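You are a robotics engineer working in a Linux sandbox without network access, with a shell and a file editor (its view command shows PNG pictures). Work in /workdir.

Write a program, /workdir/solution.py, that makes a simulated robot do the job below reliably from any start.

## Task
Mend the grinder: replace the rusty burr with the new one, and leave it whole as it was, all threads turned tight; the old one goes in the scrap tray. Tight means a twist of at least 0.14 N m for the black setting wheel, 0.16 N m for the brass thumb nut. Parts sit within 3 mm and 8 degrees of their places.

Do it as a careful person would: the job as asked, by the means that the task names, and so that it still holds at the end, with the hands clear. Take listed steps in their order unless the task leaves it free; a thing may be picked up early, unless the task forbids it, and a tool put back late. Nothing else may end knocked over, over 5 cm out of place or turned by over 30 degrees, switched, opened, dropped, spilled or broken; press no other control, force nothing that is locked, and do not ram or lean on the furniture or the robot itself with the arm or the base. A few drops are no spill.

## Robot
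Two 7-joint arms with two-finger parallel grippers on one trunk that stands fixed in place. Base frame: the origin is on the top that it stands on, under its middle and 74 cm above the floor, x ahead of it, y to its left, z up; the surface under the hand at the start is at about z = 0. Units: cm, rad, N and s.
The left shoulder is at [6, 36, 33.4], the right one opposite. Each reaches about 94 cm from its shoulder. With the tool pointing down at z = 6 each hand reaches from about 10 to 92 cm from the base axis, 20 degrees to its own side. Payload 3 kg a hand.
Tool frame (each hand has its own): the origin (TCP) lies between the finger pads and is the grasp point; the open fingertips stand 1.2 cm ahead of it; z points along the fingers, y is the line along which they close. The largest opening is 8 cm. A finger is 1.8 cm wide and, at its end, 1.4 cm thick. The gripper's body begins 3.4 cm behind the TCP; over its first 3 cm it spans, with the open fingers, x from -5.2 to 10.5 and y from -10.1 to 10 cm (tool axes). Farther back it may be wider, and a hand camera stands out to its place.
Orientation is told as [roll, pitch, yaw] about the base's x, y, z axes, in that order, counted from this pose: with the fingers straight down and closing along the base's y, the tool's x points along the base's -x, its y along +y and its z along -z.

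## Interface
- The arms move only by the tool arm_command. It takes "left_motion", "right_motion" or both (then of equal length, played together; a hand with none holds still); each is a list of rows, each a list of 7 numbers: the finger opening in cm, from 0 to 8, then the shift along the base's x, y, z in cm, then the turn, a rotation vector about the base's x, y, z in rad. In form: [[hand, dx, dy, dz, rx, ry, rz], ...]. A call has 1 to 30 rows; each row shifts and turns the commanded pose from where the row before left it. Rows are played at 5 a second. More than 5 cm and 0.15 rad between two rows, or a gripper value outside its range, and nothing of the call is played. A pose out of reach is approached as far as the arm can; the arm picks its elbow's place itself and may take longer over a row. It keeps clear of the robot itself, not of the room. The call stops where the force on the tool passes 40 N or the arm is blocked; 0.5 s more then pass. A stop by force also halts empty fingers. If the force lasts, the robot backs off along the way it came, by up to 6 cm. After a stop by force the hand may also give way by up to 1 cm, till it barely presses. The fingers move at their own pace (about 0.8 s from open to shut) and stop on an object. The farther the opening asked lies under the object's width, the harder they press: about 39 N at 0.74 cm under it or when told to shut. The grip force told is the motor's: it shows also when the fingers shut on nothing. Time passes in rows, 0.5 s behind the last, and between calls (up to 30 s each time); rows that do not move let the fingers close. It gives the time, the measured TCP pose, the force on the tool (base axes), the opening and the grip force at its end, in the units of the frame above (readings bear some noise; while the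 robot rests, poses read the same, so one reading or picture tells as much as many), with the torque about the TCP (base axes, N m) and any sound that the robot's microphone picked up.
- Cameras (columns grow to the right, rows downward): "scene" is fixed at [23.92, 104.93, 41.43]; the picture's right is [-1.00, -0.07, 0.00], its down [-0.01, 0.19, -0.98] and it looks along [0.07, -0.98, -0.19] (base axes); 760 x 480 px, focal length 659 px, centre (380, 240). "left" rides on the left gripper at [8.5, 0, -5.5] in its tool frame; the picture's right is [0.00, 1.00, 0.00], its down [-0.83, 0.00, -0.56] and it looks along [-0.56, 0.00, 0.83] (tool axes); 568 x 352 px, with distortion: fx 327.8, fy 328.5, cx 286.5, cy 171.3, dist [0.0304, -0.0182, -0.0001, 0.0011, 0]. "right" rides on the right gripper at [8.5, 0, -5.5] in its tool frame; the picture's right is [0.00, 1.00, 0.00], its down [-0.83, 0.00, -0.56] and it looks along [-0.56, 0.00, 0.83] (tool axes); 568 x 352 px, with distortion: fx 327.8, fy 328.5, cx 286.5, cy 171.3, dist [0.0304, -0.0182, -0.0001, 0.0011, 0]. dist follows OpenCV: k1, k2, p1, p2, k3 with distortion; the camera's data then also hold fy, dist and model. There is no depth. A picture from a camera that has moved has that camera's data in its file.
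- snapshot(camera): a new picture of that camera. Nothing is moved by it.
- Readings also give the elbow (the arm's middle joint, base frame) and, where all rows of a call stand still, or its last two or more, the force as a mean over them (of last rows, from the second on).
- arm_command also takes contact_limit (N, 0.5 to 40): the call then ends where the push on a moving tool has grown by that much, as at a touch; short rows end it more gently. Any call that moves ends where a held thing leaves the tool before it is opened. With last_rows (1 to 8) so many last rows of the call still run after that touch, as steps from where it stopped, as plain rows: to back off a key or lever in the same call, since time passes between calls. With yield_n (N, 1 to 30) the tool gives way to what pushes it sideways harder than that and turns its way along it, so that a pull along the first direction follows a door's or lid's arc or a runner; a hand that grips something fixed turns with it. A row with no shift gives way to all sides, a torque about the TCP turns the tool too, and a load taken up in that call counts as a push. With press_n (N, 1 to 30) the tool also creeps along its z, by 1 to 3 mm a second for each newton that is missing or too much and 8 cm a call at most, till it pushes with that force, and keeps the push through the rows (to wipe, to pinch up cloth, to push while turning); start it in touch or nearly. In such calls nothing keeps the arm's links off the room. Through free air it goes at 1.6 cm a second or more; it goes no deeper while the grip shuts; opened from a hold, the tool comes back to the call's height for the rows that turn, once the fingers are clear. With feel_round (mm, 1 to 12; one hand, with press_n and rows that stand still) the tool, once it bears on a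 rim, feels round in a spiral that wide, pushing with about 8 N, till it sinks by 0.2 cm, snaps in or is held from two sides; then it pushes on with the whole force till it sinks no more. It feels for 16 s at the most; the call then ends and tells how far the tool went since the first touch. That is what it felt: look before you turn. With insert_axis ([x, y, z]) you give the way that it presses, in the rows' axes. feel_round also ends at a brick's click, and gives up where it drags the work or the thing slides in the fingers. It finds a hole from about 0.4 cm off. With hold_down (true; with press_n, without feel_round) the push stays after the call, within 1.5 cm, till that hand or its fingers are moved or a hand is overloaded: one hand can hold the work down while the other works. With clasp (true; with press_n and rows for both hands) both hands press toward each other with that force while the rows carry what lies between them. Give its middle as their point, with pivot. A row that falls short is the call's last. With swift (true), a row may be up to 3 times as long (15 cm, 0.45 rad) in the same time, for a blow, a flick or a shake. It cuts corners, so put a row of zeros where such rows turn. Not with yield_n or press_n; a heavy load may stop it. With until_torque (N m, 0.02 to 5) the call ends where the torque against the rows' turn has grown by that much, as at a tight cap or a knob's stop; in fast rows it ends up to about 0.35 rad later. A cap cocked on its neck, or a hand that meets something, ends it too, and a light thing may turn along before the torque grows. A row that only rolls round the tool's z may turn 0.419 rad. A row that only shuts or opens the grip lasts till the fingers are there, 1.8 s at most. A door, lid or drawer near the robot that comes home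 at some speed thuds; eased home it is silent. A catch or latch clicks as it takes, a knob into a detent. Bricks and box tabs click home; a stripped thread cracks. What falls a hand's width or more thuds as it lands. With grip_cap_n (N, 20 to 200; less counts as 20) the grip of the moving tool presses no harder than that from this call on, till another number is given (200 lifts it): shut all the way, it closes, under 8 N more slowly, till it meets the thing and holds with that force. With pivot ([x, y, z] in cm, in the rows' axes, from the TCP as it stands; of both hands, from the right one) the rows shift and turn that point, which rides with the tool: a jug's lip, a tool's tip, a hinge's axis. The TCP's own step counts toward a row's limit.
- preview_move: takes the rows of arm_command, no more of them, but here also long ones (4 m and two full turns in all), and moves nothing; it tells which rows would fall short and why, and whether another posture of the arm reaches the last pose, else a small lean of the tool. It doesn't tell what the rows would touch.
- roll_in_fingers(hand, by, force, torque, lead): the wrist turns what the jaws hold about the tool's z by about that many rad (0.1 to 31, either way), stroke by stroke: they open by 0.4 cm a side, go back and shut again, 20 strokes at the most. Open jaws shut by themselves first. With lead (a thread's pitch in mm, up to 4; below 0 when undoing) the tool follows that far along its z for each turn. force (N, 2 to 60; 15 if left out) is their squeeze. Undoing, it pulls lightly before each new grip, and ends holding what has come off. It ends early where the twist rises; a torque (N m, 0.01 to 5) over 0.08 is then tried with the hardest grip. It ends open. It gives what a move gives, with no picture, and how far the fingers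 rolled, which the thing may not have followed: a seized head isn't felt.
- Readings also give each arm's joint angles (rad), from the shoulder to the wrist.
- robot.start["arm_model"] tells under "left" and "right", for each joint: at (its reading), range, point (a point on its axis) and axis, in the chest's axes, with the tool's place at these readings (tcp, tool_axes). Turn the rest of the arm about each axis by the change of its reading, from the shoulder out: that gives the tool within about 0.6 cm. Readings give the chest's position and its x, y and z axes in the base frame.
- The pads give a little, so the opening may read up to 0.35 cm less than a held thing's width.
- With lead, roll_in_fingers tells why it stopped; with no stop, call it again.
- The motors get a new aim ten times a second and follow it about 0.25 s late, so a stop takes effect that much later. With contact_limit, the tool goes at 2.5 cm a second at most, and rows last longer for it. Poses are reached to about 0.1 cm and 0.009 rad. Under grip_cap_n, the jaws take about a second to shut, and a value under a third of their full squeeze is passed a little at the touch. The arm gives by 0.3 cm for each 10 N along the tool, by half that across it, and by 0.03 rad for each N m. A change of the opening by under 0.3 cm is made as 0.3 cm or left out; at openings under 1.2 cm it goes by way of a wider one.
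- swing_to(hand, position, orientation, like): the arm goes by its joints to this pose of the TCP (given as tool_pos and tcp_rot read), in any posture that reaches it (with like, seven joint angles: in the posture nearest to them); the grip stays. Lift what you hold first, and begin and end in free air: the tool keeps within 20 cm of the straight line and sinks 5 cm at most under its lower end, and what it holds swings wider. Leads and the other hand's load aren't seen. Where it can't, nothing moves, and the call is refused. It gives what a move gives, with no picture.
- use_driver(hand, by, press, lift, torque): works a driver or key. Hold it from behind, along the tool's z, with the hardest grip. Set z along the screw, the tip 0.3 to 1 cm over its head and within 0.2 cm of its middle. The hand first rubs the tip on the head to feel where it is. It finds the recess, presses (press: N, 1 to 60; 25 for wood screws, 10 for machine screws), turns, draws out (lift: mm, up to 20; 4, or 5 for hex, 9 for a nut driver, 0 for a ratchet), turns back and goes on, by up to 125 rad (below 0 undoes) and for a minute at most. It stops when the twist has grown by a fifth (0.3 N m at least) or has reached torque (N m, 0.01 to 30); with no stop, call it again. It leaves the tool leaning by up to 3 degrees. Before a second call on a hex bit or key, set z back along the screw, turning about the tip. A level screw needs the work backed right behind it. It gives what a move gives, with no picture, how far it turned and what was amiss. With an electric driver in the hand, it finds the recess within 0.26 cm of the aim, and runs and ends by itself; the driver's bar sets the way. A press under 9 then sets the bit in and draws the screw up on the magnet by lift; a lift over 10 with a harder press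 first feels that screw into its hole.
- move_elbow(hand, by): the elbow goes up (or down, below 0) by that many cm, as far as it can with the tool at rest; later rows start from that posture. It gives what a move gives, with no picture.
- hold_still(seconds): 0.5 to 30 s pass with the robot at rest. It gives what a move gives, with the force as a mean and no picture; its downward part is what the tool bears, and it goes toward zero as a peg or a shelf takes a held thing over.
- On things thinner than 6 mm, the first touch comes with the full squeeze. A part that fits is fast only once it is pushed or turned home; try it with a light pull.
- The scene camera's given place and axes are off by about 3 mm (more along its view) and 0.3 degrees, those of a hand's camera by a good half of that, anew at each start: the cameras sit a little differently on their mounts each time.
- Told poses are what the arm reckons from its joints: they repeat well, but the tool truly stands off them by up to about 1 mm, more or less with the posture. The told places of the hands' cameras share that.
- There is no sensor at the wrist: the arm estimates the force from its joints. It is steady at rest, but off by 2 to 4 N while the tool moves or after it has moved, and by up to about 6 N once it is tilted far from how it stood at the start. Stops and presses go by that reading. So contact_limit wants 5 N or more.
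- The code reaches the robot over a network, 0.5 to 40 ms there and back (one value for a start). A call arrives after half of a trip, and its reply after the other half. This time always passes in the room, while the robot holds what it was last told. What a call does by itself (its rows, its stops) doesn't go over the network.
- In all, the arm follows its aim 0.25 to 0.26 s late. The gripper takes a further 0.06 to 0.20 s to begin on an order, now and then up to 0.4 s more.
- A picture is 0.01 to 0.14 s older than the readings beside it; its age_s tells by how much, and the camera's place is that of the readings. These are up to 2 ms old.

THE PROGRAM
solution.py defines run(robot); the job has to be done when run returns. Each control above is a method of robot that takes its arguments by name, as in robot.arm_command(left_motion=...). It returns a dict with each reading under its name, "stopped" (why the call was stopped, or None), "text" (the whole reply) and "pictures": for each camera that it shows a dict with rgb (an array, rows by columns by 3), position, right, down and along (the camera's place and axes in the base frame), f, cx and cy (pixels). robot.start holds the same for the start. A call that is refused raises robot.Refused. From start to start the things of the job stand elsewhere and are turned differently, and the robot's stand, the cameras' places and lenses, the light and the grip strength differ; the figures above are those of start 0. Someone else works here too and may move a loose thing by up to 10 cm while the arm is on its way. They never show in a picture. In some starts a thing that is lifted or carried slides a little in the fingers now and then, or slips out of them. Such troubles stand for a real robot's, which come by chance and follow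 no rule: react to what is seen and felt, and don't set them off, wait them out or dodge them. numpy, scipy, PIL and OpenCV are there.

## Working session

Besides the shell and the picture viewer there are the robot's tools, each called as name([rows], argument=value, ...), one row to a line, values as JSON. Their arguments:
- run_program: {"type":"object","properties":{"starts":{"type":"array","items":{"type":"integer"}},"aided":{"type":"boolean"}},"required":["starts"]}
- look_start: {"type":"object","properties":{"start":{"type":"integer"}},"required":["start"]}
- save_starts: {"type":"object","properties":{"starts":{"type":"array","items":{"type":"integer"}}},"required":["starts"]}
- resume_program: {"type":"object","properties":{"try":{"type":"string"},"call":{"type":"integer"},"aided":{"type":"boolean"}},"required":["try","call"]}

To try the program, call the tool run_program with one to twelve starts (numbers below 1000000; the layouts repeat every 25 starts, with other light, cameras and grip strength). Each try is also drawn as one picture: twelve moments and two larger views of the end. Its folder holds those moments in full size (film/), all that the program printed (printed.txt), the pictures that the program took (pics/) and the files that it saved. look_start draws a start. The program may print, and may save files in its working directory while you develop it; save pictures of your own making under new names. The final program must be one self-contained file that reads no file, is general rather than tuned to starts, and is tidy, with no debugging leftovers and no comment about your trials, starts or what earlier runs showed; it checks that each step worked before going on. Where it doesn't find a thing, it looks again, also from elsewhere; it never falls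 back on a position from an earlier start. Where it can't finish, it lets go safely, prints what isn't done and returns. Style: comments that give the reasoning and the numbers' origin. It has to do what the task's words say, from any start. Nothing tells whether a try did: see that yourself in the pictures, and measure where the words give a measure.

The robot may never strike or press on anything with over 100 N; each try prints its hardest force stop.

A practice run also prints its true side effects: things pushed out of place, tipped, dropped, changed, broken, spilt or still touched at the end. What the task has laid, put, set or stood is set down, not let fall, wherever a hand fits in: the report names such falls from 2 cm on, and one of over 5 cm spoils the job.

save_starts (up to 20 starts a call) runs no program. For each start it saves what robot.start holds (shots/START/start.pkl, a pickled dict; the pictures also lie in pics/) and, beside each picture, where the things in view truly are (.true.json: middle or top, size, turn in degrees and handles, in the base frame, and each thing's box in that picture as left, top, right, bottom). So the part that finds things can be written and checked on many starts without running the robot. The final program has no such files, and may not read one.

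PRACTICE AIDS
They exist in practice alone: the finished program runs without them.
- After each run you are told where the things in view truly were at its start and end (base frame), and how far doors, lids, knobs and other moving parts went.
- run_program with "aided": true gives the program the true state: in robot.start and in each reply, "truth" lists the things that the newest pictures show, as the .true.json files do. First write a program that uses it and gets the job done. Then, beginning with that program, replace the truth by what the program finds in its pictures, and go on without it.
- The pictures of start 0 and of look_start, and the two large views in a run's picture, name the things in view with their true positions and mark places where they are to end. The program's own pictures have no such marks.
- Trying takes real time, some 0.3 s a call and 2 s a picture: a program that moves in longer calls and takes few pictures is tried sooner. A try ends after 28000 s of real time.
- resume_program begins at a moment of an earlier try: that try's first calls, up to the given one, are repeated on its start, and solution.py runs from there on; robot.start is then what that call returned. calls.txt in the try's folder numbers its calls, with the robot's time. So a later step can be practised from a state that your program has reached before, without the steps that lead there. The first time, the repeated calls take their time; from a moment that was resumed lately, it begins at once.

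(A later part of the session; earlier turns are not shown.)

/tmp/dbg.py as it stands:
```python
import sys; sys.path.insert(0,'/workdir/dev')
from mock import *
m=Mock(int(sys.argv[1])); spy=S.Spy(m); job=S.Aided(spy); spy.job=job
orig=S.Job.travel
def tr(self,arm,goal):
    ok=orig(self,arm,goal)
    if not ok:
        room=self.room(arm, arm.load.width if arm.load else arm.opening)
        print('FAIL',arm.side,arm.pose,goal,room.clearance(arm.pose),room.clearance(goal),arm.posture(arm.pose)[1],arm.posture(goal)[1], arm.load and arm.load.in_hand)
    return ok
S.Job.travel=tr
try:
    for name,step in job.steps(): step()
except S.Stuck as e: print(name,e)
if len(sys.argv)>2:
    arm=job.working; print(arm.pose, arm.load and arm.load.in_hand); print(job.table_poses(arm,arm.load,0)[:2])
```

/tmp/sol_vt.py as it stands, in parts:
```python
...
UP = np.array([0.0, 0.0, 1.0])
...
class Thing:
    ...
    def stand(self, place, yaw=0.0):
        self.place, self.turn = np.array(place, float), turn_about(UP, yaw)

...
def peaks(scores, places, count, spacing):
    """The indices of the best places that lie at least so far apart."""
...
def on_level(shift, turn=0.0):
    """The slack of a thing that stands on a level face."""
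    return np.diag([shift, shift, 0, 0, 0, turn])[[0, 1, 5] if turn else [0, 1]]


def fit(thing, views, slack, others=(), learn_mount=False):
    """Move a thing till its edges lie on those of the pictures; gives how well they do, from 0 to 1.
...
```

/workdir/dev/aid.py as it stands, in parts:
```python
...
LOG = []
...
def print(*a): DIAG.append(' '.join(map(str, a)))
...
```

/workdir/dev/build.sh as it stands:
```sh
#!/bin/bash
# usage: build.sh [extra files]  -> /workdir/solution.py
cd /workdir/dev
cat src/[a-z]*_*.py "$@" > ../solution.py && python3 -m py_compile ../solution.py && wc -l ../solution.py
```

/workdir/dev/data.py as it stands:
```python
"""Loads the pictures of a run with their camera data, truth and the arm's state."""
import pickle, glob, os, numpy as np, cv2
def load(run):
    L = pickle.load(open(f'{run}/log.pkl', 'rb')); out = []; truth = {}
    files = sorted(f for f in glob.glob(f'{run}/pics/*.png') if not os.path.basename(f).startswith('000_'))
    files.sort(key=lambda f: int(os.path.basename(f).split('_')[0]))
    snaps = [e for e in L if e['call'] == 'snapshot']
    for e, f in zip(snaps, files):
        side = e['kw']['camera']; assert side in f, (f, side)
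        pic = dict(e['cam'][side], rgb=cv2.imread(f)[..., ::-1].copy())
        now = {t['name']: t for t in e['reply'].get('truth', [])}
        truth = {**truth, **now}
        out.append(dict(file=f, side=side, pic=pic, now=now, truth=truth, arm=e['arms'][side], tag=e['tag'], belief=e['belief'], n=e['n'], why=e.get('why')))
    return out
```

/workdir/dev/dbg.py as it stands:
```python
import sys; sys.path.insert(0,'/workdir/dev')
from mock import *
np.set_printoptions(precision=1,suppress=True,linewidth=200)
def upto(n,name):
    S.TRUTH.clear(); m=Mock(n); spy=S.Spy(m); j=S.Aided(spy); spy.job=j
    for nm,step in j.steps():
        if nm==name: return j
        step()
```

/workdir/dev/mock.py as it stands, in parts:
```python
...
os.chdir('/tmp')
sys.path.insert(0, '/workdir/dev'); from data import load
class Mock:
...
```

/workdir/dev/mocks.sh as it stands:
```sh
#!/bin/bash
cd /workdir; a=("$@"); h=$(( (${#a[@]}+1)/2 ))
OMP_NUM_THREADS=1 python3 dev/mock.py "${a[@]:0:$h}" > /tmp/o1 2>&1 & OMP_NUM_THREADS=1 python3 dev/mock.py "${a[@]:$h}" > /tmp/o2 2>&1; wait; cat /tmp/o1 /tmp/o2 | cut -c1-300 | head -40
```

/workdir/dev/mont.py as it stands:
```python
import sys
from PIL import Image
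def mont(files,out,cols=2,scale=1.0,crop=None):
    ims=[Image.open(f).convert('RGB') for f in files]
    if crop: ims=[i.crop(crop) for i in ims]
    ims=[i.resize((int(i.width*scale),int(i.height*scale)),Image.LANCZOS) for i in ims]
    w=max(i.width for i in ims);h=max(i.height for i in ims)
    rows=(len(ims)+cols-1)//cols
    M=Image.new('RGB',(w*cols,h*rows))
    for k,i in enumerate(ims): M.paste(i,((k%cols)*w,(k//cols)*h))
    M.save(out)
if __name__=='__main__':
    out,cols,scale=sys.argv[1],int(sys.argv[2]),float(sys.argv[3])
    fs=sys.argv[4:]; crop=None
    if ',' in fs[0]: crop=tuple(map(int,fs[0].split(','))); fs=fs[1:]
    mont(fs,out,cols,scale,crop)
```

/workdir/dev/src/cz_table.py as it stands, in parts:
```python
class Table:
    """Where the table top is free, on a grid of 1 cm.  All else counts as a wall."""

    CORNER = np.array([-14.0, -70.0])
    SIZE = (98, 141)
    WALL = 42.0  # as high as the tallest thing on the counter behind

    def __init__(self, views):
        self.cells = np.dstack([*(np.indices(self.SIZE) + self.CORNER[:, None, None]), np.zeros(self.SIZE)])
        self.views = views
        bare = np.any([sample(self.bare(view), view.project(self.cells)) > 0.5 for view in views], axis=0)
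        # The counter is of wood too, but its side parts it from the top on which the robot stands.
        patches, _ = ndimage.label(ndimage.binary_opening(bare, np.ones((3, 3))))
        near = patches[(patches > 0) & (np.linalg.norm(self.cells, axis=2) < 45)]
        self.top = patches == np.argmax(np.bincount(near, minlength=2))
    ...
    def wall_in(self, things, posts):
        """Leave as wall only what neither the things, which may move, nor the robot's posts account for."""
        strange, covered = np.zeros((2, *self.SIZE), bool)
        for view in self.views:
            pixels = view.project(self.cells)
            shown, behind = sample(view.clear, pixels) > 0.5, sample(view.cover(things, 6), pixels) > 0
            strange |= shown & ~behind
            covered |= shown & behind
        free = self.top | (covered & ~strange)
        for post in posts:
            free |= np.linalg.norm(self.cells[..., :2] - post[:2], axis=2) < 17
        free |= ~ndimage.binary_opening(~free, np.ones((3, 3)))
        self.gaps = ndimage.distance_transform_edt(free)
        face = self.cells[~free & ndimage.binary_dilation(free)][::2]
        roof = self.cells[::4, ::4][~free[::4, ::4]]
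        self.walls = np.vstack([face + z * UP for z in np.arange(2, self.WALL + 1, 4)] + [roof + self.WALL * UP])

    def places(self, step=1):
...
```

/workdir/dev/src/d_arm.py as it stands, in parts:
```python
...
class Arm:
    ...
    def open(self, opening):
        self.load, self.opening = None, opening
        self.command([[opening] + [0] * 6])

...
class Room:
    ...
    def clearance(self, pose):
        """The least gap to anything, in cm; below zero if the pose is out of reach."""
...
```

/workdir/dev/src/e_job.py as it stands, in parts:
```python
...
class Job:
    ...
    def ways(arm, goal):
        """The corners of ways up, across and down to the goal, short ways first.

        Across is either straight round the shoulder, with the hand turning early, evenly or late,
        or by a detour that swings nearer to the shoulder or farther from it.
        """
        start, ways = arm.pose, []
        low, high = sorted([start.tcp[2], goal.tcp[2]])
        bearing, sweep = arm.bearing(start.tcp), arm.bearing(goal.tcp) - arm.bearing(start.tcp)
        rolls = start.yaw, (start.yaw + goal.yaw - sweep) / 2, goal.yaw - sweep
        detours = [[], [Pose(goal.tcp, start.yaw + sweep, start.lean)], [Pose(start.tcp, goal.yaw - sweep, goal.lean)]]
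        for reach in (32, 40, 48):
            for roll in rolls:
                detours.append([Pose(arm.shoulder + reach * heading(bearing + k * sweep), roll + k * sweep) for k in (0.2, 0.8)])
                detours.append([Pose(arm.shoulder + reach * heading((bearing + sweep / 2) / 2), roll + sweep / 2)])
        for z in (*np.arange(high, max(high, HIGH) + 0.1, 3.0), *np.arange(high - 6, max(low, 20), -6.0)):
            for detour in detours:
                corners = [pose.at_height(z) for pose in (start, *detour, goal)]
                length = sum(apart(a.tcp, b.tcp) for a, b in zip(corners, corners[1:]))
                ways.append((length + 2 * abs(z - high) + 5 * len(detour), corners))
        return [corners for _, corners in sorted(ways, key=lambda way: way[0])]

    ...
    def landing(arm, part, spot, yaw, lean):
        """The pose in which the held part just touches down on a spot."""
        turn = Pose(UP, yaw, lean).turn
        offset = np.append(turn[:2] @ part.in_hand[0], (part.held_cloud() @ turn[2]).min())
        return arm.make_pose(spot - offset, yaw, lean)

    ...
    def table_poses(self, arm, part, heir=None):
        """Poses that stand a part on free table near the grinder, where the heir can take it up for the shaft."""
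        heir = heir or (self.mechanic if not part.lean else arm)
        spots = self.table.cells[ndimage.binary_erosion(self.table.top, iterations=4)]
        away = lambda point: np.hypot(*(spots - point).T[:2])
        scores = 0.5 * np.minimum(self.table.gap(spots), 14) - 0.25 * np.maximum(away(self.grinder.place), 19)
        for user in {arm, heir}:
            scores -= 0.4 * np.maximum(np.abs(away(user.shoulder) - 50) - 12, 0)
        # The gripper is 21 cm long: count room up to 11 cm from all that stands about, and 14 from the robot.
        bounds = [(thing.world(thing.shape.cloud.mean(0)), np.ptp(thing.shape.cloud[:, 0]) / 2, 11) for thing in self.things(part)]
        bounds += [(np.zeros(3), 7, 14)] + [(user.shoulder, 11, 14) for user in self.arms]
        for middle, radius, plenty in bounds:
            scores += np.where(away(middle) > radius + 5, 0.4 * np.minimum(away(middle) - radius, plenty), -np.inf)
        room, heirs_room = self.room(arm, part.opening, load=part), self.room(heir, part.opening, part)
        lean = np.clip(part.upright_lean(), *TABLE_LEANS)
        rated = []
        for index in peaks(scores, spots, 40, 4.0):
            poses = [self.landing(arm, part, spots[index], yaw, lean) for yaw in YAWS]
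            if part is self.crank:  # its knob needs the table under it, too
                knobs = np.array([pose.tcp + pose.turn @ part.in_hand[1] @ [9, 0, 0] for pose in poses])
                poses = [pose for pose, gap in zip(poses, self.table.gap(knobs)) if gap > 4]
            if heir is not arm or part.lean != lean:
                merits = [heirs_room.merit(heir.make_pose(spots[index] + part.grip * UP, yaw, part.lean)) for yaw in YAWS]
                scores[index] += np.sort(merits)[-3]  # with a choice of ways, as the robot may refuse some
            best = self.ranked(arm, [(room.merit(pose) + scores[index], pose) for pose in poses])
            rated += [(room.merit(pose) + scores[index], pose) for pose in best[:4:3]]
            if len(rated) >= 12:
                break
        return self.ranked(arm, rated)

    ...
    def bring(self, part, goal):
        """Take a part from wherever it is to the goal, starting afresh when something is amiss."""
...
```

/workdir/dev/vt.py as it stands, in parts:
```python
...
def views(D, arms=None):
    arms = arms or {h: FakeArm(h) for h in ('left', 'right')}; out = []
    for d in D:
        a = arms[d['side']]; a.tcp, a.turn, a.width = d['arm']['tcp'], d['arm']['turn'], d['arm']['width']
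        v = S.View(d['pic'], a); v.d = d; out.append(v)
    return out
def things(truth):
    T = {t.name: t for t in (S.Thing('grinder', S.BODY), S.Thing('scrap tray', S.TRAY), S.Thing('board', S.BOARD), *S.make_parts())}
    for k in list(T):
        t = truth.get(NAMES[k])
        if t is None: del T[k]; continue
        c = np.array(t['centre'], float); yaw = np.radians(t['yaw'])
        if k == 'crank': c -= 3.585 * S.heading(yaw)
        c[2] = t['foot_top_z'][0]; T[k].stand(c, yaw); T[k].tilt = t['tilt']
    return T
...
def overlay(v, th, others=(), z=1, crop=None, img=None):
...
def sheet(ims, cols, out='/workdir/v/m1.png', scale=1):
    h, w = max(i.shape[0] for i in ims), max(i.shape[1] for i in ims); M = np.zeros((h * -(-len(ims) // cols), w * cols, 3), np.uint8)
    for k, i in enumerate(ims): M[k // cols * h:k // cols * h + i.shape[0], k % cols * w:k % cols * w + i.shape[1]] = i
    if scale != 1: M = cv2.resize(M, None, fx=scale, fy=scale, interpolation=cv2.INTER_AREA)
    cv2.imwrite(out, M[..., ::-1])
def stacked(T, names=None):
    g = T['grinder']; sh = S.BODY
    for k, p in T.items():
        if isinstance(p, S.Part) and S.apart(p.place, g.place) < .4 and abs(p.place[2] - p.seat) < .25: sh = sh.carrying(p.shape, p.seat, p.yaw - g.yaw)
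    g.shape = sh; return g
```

```bash
cd /workdir; sed -i 's/\*np.arange(high - 6, max(low, 20), -6.0))/*np.arange(high - 3, max(low, 20), -3.0))/' dev/src/e_job.py; dev/build.sh aid.py; cat > /tmp/d40.py <<'E'
import sys; sys.path.insert(0,'/workdir/dev')
from dbg import *
j=upto(40,'take off the setting wheel'); a=j.working
print(j.wheel.in_hand)
try: j.bring(j.wheel,j.table_poses)
except Exception as e: print('EXC',repr(e))
p=j.wheel; print(p.in_hand)
room=j.room(a,p.opening,load=p)
for s in ([34,-11,0],[30,-3,0]):
    P=[j.landing(a,p,np.array(s,float),y,0) for y in S.YAWS]
    print(P[0].tcp,np.array([room.clearance(q) for q in P]))
for e in S.LOG[-14:]: print(e['call'],e['why'][-3:],e['arms']['left']['tcp'])
E
OMP_NUM_THREADS=1 python3 /tmp/d40.py > /tmp/o2 2>&1 & OMP_NUM_THREADS=1 python3 dev/mock.py 41 > /tmp/o1 2>&1; wait; cat /tmp/o1 /tmp/o2 | cut -c1-300 | head -70
```

```text
1503 ../solution.py
41 g [25.3 -4.8] llllllrlllllll DONE cpu 28 t 613 calls 452 {'thumb n': [12, -17], 'crank': [31, -21], 'setting': [38, -19], 'hopper': [29, -28]} [19, 19, 19, 24, 19, 19]
None
EXC NoWay('the left arm finds no way there')
(array([-0. , -0. ,  1.3]), array([[-0.2, -1. ,  0. ],
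       [-1. ,  0.2,  0. ],
       [-0. ,  0. , -1. ]]))
[ 34.  -11.    1.4] [-1.9 -1.9 -1.9 -1.9 -1.  -1.  -1.  -1.9 -1.9 -1.9 -1.9 -1.9 -1.9 -1.9 -1.9 -1.9 -1.9 -1.9 -1.9 -1.9 -1.9 -1.9 -1.9 -1.9]
[30.  -3.   1.4] [-2.4 -2.4 -2.4 -2.4 -1.  -1.  -1.  -2.4 -2.4 -2.4 -2.4 -2.4 -2.4 -2.4 -2.4 -2.4 -2.4 -2.4 -2.4 -2.4 -2.4 -2.4 -2.4 -2.4]
arm_command ['unscrew', 'open', 'command'] [ 23.3 -18.3  14.7]
arm_command ['unscrew', 'roll', 'command'] [ 23.3 -18.3  14.7]
arm_command ['unscrew', 'shut', 'command'] [ 23.3 -18.3  14.7]
arm_command ['unscrew', 'roll', 'command'] [ 23.3 -18.3  14.7]
arm_command ['unscrew', 'open', 'command'] [ 23.3 -18.3  14.8]
arm_command ['unscrew', 'roll', 'command'] [ 23.3 -18.3  14.8]
arm_command ['unscrew', 'shut', 'command'] [ 23.3 -18.3  14.8]
arm_command ['unscrew', 'roll', 'command'] [ 23.3 -18.3  14.8]
arm_command ['unscrew', 'open', 'command'] [ 23.3 -18.3  14.9]
arm_command ['unscrew', 'roll', 'command'] [ 23.3 -18.3  14.9]
arm_command ['unscrew', 'shut', 'command'] [ 23.3 -18.3  14.9]
arm_command ['unscrew', 'roll', 'command'] [ 23.3 -18.3  14.9]
arm_command ['move', 'play', 'command'] [ 23.3 -18.3  14.9]
arm_command ['move', 'play', 'command'] [ 23.3 -18.3  15.2]
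```

View /workdir/v/m1.png

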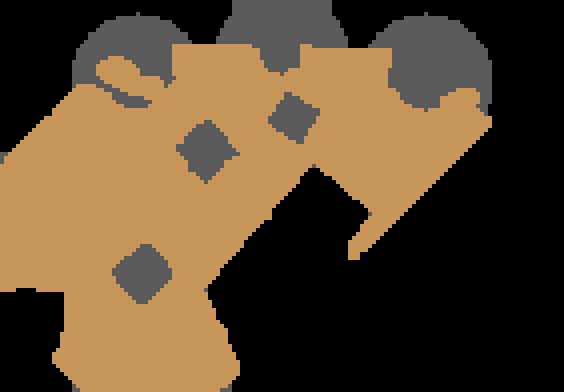

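```bash
cd /workdir; ls runs/025_start40/pics | head -12; python3 dev/mont.py v/m2.png 2 1 $(ls runs/025_start40/pics/*.png | grep -v 000_ | head -4)
```

```text
000_left.json
000_left.png
000_right.json
000_right.png
000_scene.json
000_scene.png
006_left.json
006_left.png
008_left.json
008_left.png
009_right.json
009_right.png
```

View /workdir/v/m2.png

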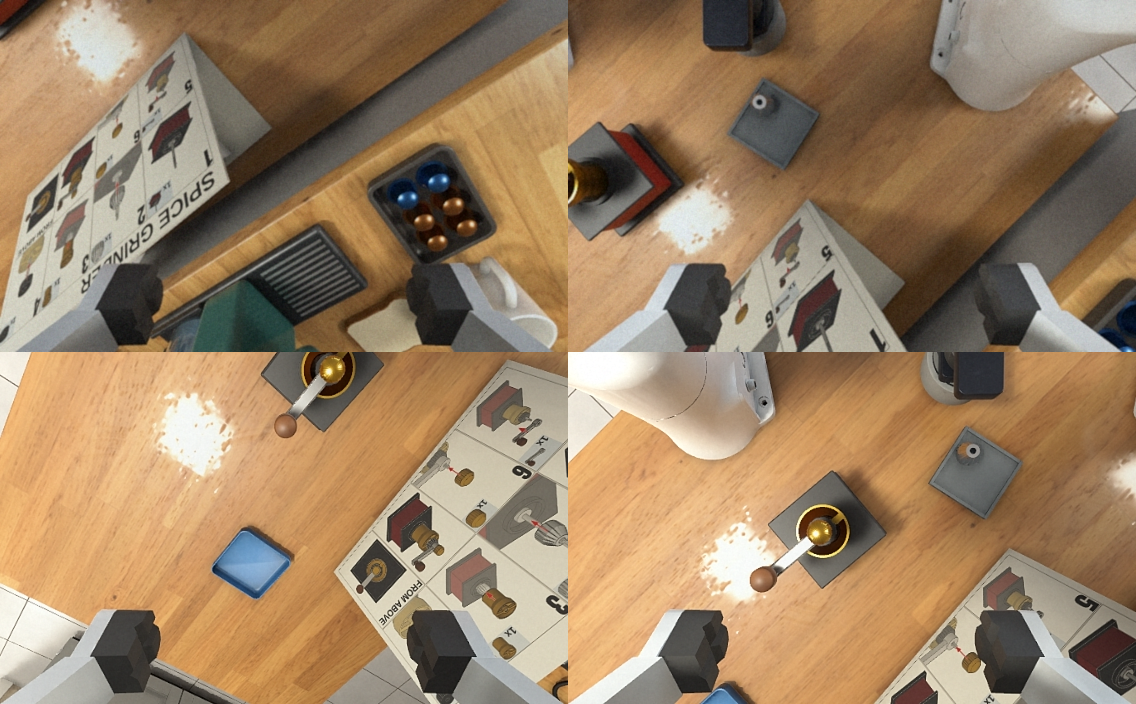

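```bash
cd /workdir; python3 - <<'E'
s=open('dev/src/cz_table.py').read()
s=s.replace("""    WALL = 42.0  # as high as the tallest thing on the counter behind
""","""    LOW_WALL = 28.0  # within the table's outline: a little over the leaflet that stands there
    HIGH_WALL = 42.0  # beyond it: the tallest thing on the counter
""")
s=s.replace("""        face = self.cells[~free & ndimage.binary_dilation(free)][::2]
        roof = self.cells[::4, ::4][~free[::4, ::4]]
        self.walls = np.vstack([face + z * UP for z in np.arange(2, self.WALL + 1, 4)] + [roof + self.WALL * UP])
""","""        within = cv2.fillConvexPoly(np.zeros(self.SIZE), cv2.convexHull(np.argwhere(self.top)[:, ::-1].astype(np.int32)), 1)
        heights = np.where(free, 0, np.where(within, self.LOW_WALL, self.HIGH_WALL))
        roof = (self.cells + heights[..., None] * UP)[::4, ::4][~free[::4, ::4]]
        faces = [self.cells[(heights >= z) & ndimage.binary_dilation(heights < z)][::2] + z * UP
                 for z in np.arange(3.5, self.HIGH_WALL + 1, 3.5)]
        self.walls = np.vstack([roof, *faces])
""")
open('dev/src/cz_table.py','w').write(s)
s=open('dev/src/e_job.py').read()
s=s.replace("if heir is not arm or part.lean != lean:","if heir is not arm or abs(part.lean - lean) > 0.1:")
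s=s.replace("for index in peaks(scores, spots, 40, 4.0):","for index in peaks(scores, spots, 70, 4.0):")
open('dev/src/e_job.py','w').write(s)
E
dev/build.sh aid.py; (dev/mocks.sh 40 49 29 46 > /tmp/mocks.txt 2>&1 &) ; python3 - <<'E'
import sys; sys.path.insert(0,'/workdir/dev')
from data import load
import numpy as np
D=load('/workdir/runs/025_start32')
for i,d in enumerate(D): print(i,d['n'],d['side'][0],d['tag'][:26],d['why'][-5:-2] if d['why'] else '',np.round(d['arm']['tcp'],1),round(d['arm']['lean'],2),d['arm']['load'])
E
```

```text
1507 ../solution.py
0 5 l find the things ['_run_code', '<module>', 'run'] [29.9 24.  46. ] 0.17 None
1 7 l find the things ['_run_code', '<module>', 'run'] [25.9 15.  40. ] 0.59 None
2 8 r find the things ['_run_code', '<module>', 'run'] [ 29.9 -24.   46. ] 0.17 None
3 10 r find the things ['_run_code', '<module>', 'run'] [ 26. -15.  40.] 0.59 None
4 21 r find the things ['<module>', 'run', 'survey'] [17.3 15.7 27. ] 0.0 None
5 24 r find the things ['<module>', 'run', 'survey'] [17.3 15.7 27. ] 0.0 None
6 28 r find the things ['<module>', 'run', 'survey'] [17.3 15.6 21. ] 0.0 None
7 31 r find the things ['<module>', 'run', 'survey'] [17.3 15.7 21. ] 0.0 None
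8 34 r find the things ['<module>', 'run', 'survey'] [17.3 15.7 21. ] 0.0 None
9 40 r take off the thumb nut ['bring', 'take', 'reach_for'] [17.4 15.7 20.9] 0.0 None
10 43 r take off the thumb nut ['bring', 'take', 'reach_for'] [17.4 15.7 17. ] 0.0 None
11 88 r take off the thumb nut ['<lambda>', 'bring', 'set_down'] [30.9  3.   7.3] -0.0 None
12 94 r take off the crank ['bring', 'take', 'reach_for'] [17.4 15.8 20.8] 0.0 None
13 97 r take off the crank ['bring', 'take', 'reach_for'] [17.4 15.7 15.6] 0.0 None
14 109 r take off the crank ['<lambda>', 'bring', 'set_down'] [21.  -1.   7.3] -0.0 None
15 115 r take off the setting wheel ['bring', 'take', 'reach_for'] [17.4 15.7 20.8] 0.0 None
16 118 r take off the setting wheel ['bring', 'take', 'reach_for'] [17.3 15.7 14.3] 0.0 None
17 157 r take off the setting wheel ['<lambda>', 'bring', 'set_down'] [33.  14.9  7.3] 0.0 None
18 163 r take off the hopper ['bring', 'take', 'reach_for'] [17.4 15.7 20.8] 0.0 None
19 166 r take off the hopper ['bring', 'take', 'reach_for'] [17.4 15.7 13.5] 0.0 None
20 178 r take off the hopper ['<lambda>', 'bring', 'set_down'] [32.1 -3.1 12.5] -0.0 None
21 184 r put the rusty burr in the  ['bring', 'take', 'reach_for'] [17.5 15.7 20.8] 0.77 None
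22 187 r put the rusty burr in the  ['bring', 'take', 'reach_for'] [17.4 15.7  9.4] 0.77 None
23 197 r put the rusty burr in the  ['<lambda>', 'bring', 'set_down'] [ 31.3 -19.6   7.6] 0.3 rusty burr
24 202 r put the rusty burr in the  ['<lambda>', 'bring', 'set_down'] [ 31.3 -19.6   8.7] 0.3 None
25 222 l put on the new burr ['bring', 'take', 'reach_for'] [28.4 29.   8.4] 0.77 None
26 225 l put on the new burr ['bring', 'take', 'reach_for'] [28.5 29.   2.4] 0.77 None
27 238 l put on the new burr ['bring', 'put_on_shaft', 'line_up'] [17.3 15.7 19.7] 0.77 new burr
28 242 l put on the new burr ['bring', 'put_on_shaft', 'line_up'] [17.6 15.7 19.3] 0.77 new burr
29 267 r put on the hopper ['bring', 'take', 'reach_for'] [32.  -3.1 12.5] 0.0 None
30 270 r put on the hopper ['bring', 'take', 'reach_for'] [32.  -3.   6.4] 0.0 None
31 280 r put on the hopper ['bring', 'put_on_shaft', 'line_up'] [17.4 15.7 24.4] 0.0 hopper
32 284 r put on the hopper ['bring', 'put_on_shaft', 'line_up'] [17.4 15.7 24. ] 0.0 hopper
33 298 r put on the setting wheel ['bring', 'take', 'reach_for'] [32.8 15.   7.3] 0.0 None
34 301 r put on the setting wheel ['bring', 'take', 'reach_for'] [32.8 15.   1.4] 0.0 None
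35 311 r put on the setting wheel ['bring', 'put_on_shaft', 'line_up'] [17.3 15.6 19.2] 0.0 setting wheel
36 315 r put on the setting wheel ['bring', 'put_on_shaft', 'line_up'] [17.3 15.7 18.8] 0.01 setting wheel
37 321 r tighten the setting wheel ['run', '<lambda>', 'screw_down'] [17.4 15.7 14.9] 0.01 None
38 377 r put on the crank ['bring', 'take', 'reach_for'] [20.8 -1.   7.2] 0.0 None
39 380 r put on the crank ['bring', 'take', 'reach_for'] [20.8 -1.   1.2] 0.0 None
40 388 r put on the crank ['bring', 'put_on_shaft', 'line_up'] [17.4 15.8 19.2] -0.0 crank
41 392 r put on the crank ['bring', 'put_on_shaft', 'line_up'] [17.4 15.8 18.8] -0.01 crank
42 405 r put on the thumb nut ['bring', 'take', 'reach_for'] [30.9  3.   7.3] 0.0 None
43 408 r put on the thumb nut ['bring', 'take', 'reach_for'] [30.9  3.   1.3] 0.0 None
44 416 r put on the thumb nut ['bring', 'put_on_shaft', 'line_up'] [17.4 15.7 19.2] -0.0 thumb nut
45 420 r put on the thumb nut ['bring', 'put_on_shaft', 'line_up'] [17.5 15.8 18.9] -0.01 thumb nut
46 426 r tighten the thumb nut ['run', '<lambda>', 'screw_down'] [17.5 15.7 17.4] -0.0 None
47 507 r check the work ['<module>', 'run', 'check'] [17.4 15.7 25.8] 0.0 None
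```

```bash
cd /workdir; sed -i "s/T\[k\].stand(c, yaw); T\[k\].tilt = t\['tilt'\]/T[k].stand(c, yaw); T[k].true_tilt = t['tilt']/" dev/vt.py; cat > /tmp/s1.py <<'E'
import sys; sys.path.insert(0,'/workdir/dev')
from vt import *
D=load('/workdir/runs/025_start32')
idx=[9,10,11,12,13,14,15,16,17,18,19,20,21,22,23,24]
sheet([cv2.putText(D[i]['pic']['rgb'].copy(),str(i),(5,30),0,1,(255,255,255),2) for i in idx],4,'/workdir/v/m1.png',0.7)
idx=[25,26,27,29,30,31,33,34,35,37,38,39,40,43,44,47]
sheet([cv2.putText(D[i]['pic']['rgb'].copy(),str(i),(5,30),0,1,(255,255,255),2) for i in idx],4,'/workdir/v/m2.png',0.7)
E
python3 /tmp/s1.py
```

```text
(no output)
```

View /workdir/v/m1.png

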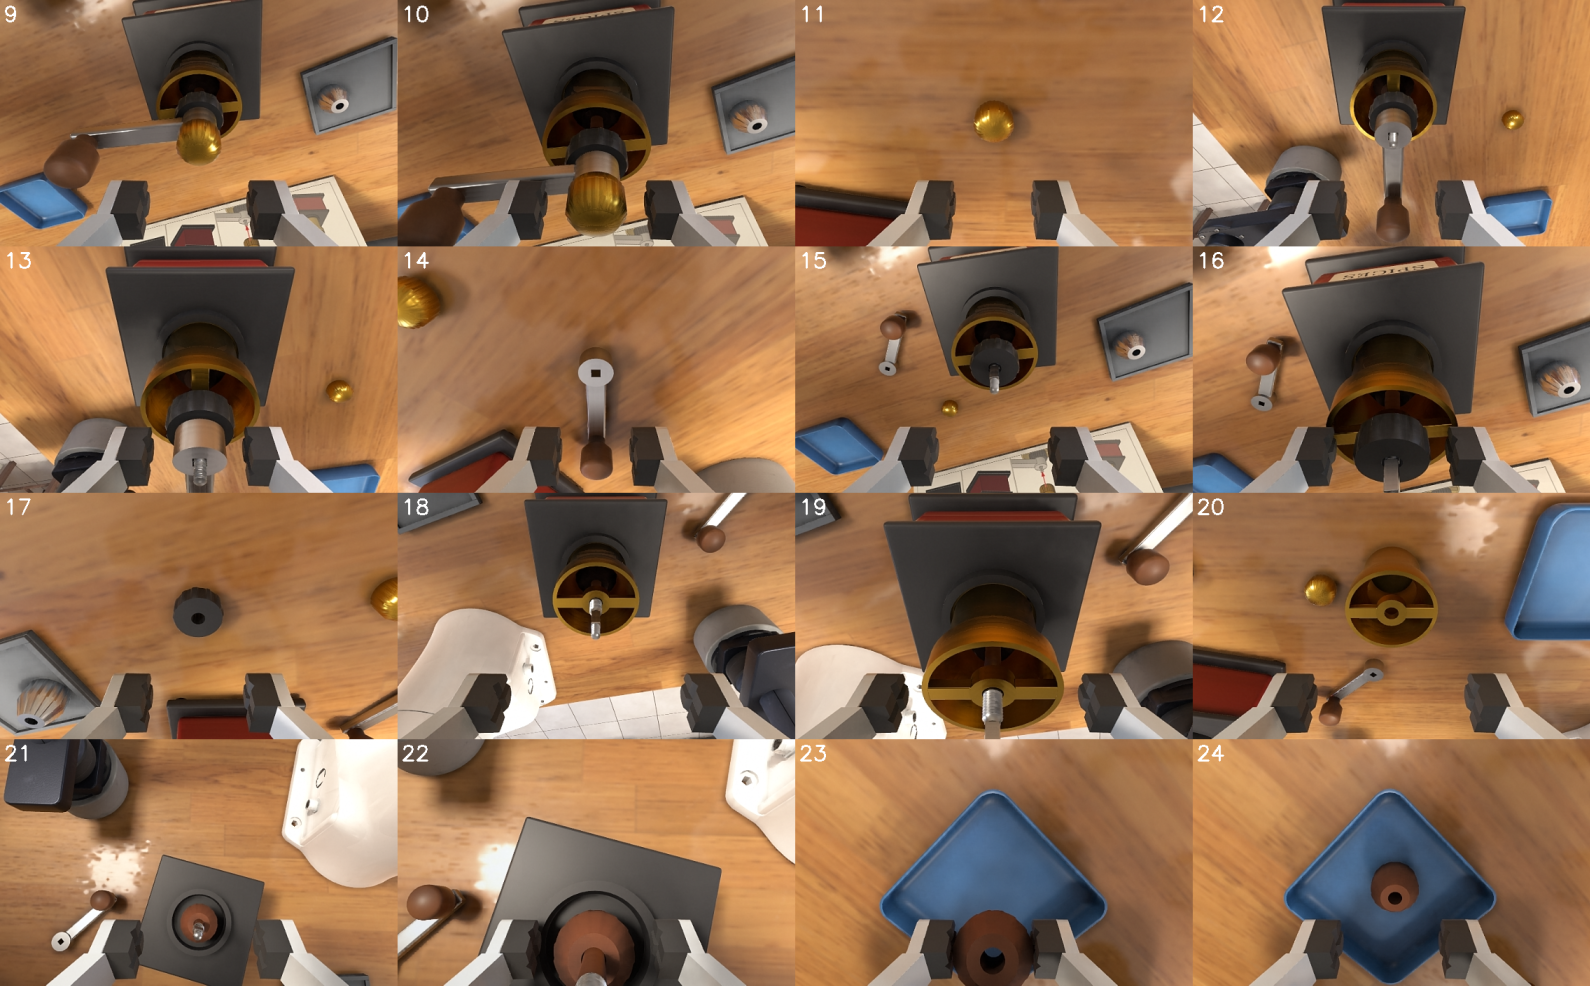

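View /workdir/v/m2.png

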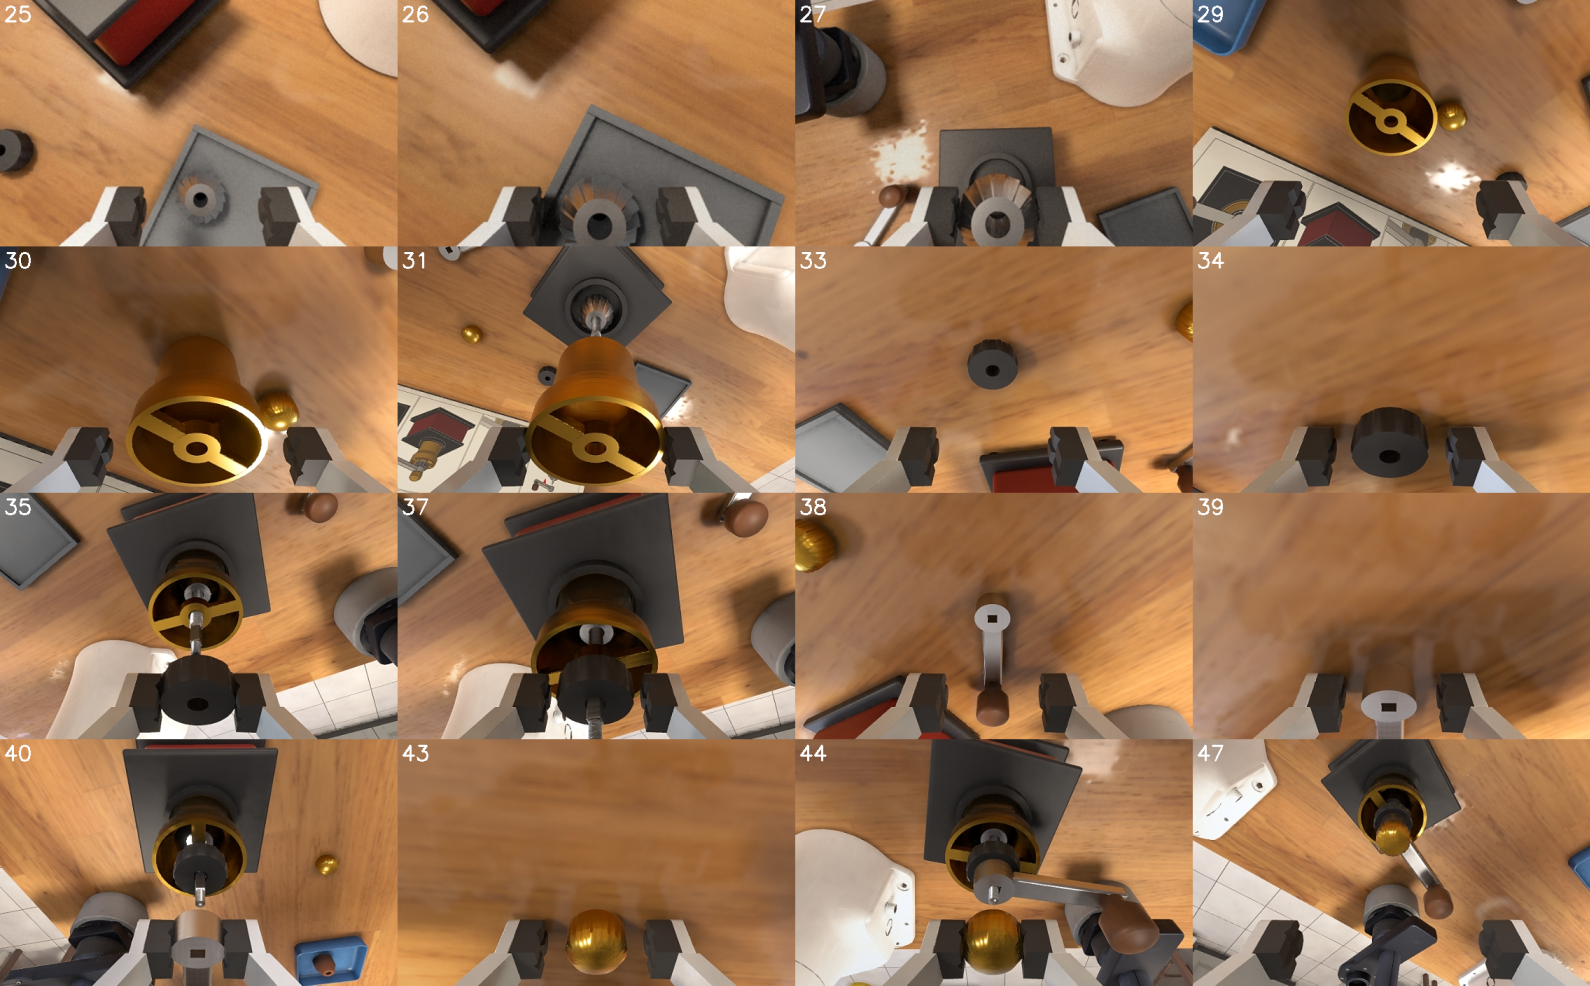

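```bash
cd /workdir; cat /tmp/mocks.txt; cat > /tmp/s2.py <<'E'
import sys; sys.path.insert(0,'/workdir/dev')
from vt import *
D=load('/workdir/runs/025_start32'); V=views(D)
T=things(D[8]['truth']); g=stacked(T)
for k in range(2): print(S.fit(g,V[4:9],S.on_level(.3,.03),learn_mount=True), V[4].mount*[1,1,1,57,57,57], g.place)
ims=[]
for i,n,z in ((10,'thumb nut',2.4),(11,'thumb nut',4),(43,'thumb nut',3),(14,'crank',2),(13,'crank',2.5),(9,'crank',1.5),(34,'setting wheel',3),(17,'setting wheel',4),(30,'hopper',1.5),(20,'hopper',2.2),(24,'rusty burr',4),(26,'new burr',2.6)):
    T=things(D[i]['truth']); t=T[n]
    if t.place[2]>5: t.stand(np.append(g.place[:2],t.seat),t.yaw)
    else: print(n,S.fit(t,[V[i]],S.on_level(.2,.05*(n in('crank','hopper')))))
    ims.append(overlay(V[i],t,z=z,crop=190))
sheet(ims,4)
E
python3 /tmp/s2.py
```

```text
0.5838037645765642 [ 0.12  0.19  0.24 -0.01  0.09  0.04] [17.57 15.7   0.  ]
0.5937267838775163 [0.13 0.2  0.26 0.01 0.06 0.03] [17.58 15.7   0.  ]
thumb nut 0.449714218884846
thumb nut 0.5239871422616688
crank 0.6139950058045862
setting wheel 0.4369677995135874
setting wheel 0.6458206599736938
hopper 0.6154143053651525
hopper 0.5258147030266753
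rusty burr 0.6559102298296627
new burr 0.4388251978441383
```

View /workdir/v/m1.png

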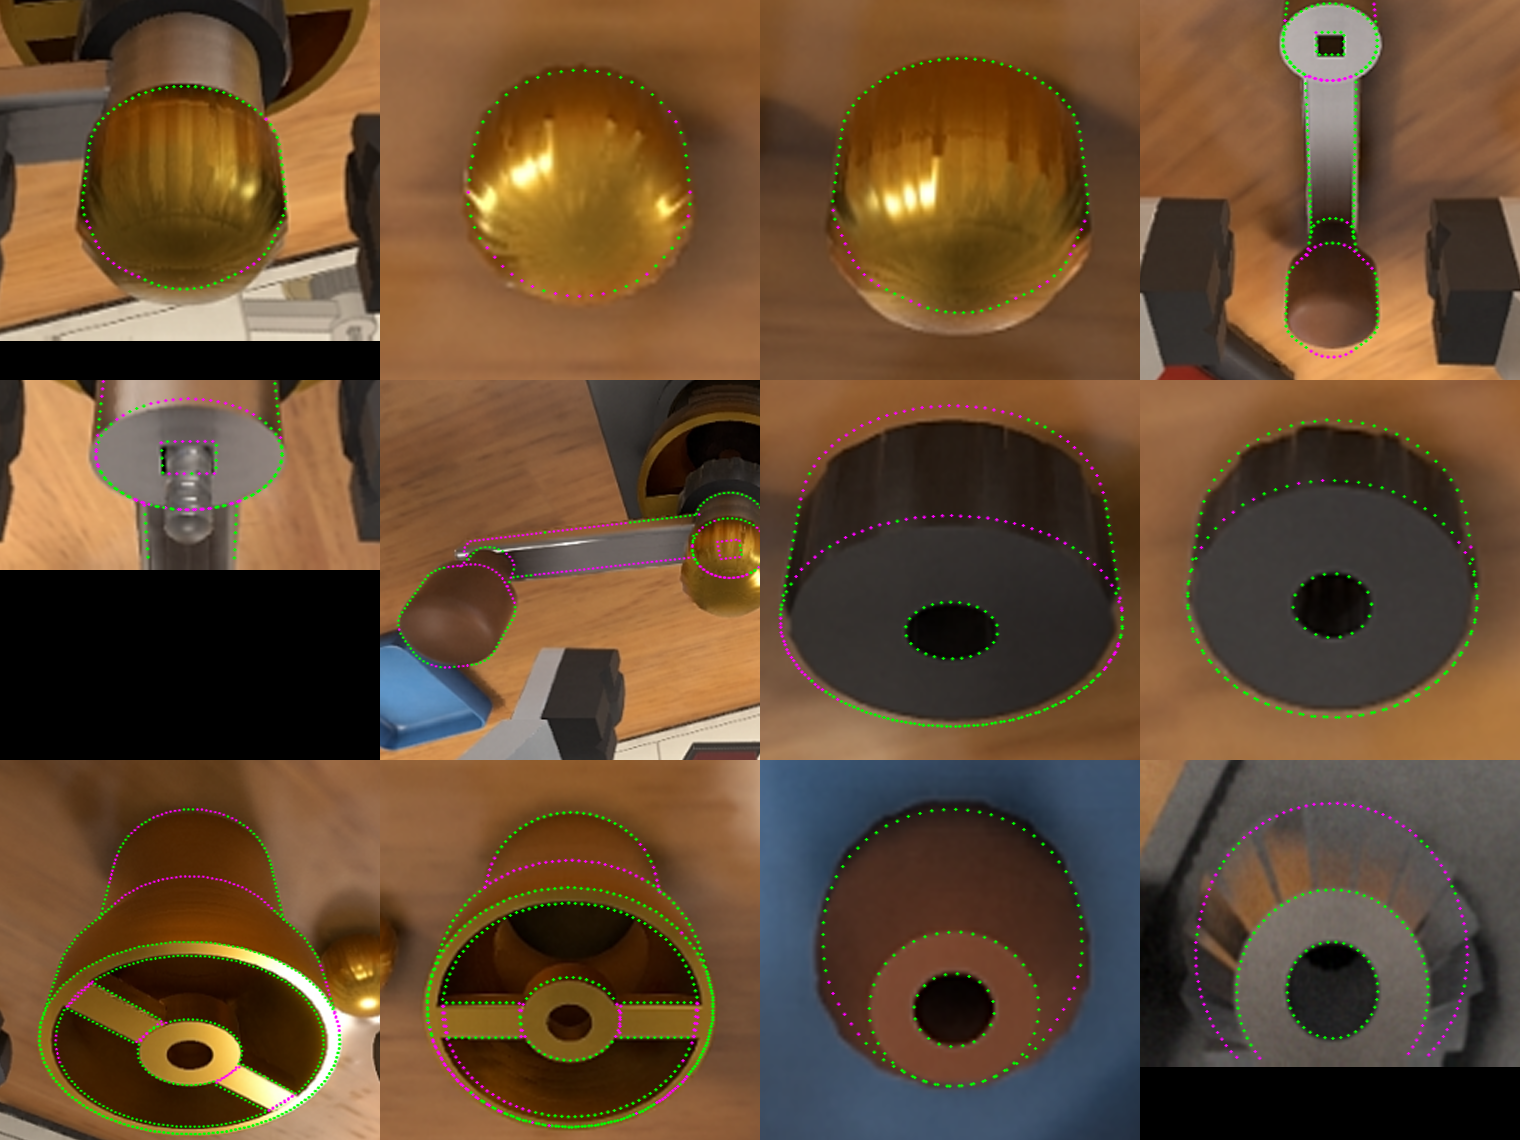

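```bash
cd /workdir; sleep 45; cat /tmp/mocks.txt; cat > /tmp/s2.py <<'E'
import sys; sys.path.insert(0,'/workdir/dev')
from vt import *
D=load('/workdir/runs/025_start34'); V=views(D)
T=things(D[8]['truth']); g=stacked(T)
for k in range(2): print(S.fit(g,V[4:9],S.on_level(.3,.03),learn_mount=True), V[4].mount*[1,1,1,57,57,57], g.place)
ims=[]
tags=[(i,d['tag'],d['why'][-3]) for i,d in enumerate(D)]
pick=[i for i,t,w in tags if (t,w) in (('put the rusty burr in the tray','reach_for'),('put on the hopper','line_up'),('put on the crank','line_up'),('put on the thumb nut','line_up'),('take off the setting wheel','reach_for'))]
for i in [pick[k] for k in (0,2,3,4,6,8)]:
    T=things(D[i]['truth']); gg=stacked(T); gg.stand(g.place,g.yaw)
    im=overlay(V[i],gg,z=2,img=255*(V[i].rgb/255)**.6); ims.append(im[:,280:860])
sheet(ims,3,scale=.9)
E
python3 /tmp/s2.py
```

```text
40 g [ 23.3 -18.3] lllllrrlllllll DONE cpu 30 t 613 calls 457 {'thumb n': [40, -22], 'crank': [33, -32], 'setting': [33, -12], 'hopper': [13, -13]} [22, 19, 25, 24, 19, 19]
49 g [ 18.9 -23.8] llllllllllllll DONE cpu 17 t 682 calls 549 {'thumb n': [26, -8], 'crank': [35, -19], 'setting': [18, -9], 'hopper': [34, -33]} [19, 19, 19, 24, 19, 19]
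29 g [ 20.9 -10.7] llllllrlllllll DONE cpu 23 t 620 calls 460 {'thumb n': [39, -16], 'crank': [30, -25], 'setting': [32, -6], 'hopper': [34, -20]} [19, 19, 19, 24, 19, 19]
     ['the left arm finds no ']
46 g [22.7 -6.9] llllllrlllllll DONE cpu 25 t 614 calls 462 {'thumb n': [43, -15], 'crank': [32, -21], 'setting': [10, -18], 'hopper': [37, -13]} [22, 19, 19, 24, 19, 19]
     ['the left arm finds no ']
0.583383550099969 [ 0.06  0.12  0.24  0.4  -0.06 -0.02] [21.96 -8.71  0.  ]
0.5839343761025203 [ 0.06  0.13  0.24  0.44 -0.08 -0.  ] [21.96 -8.71  0.  ]
```

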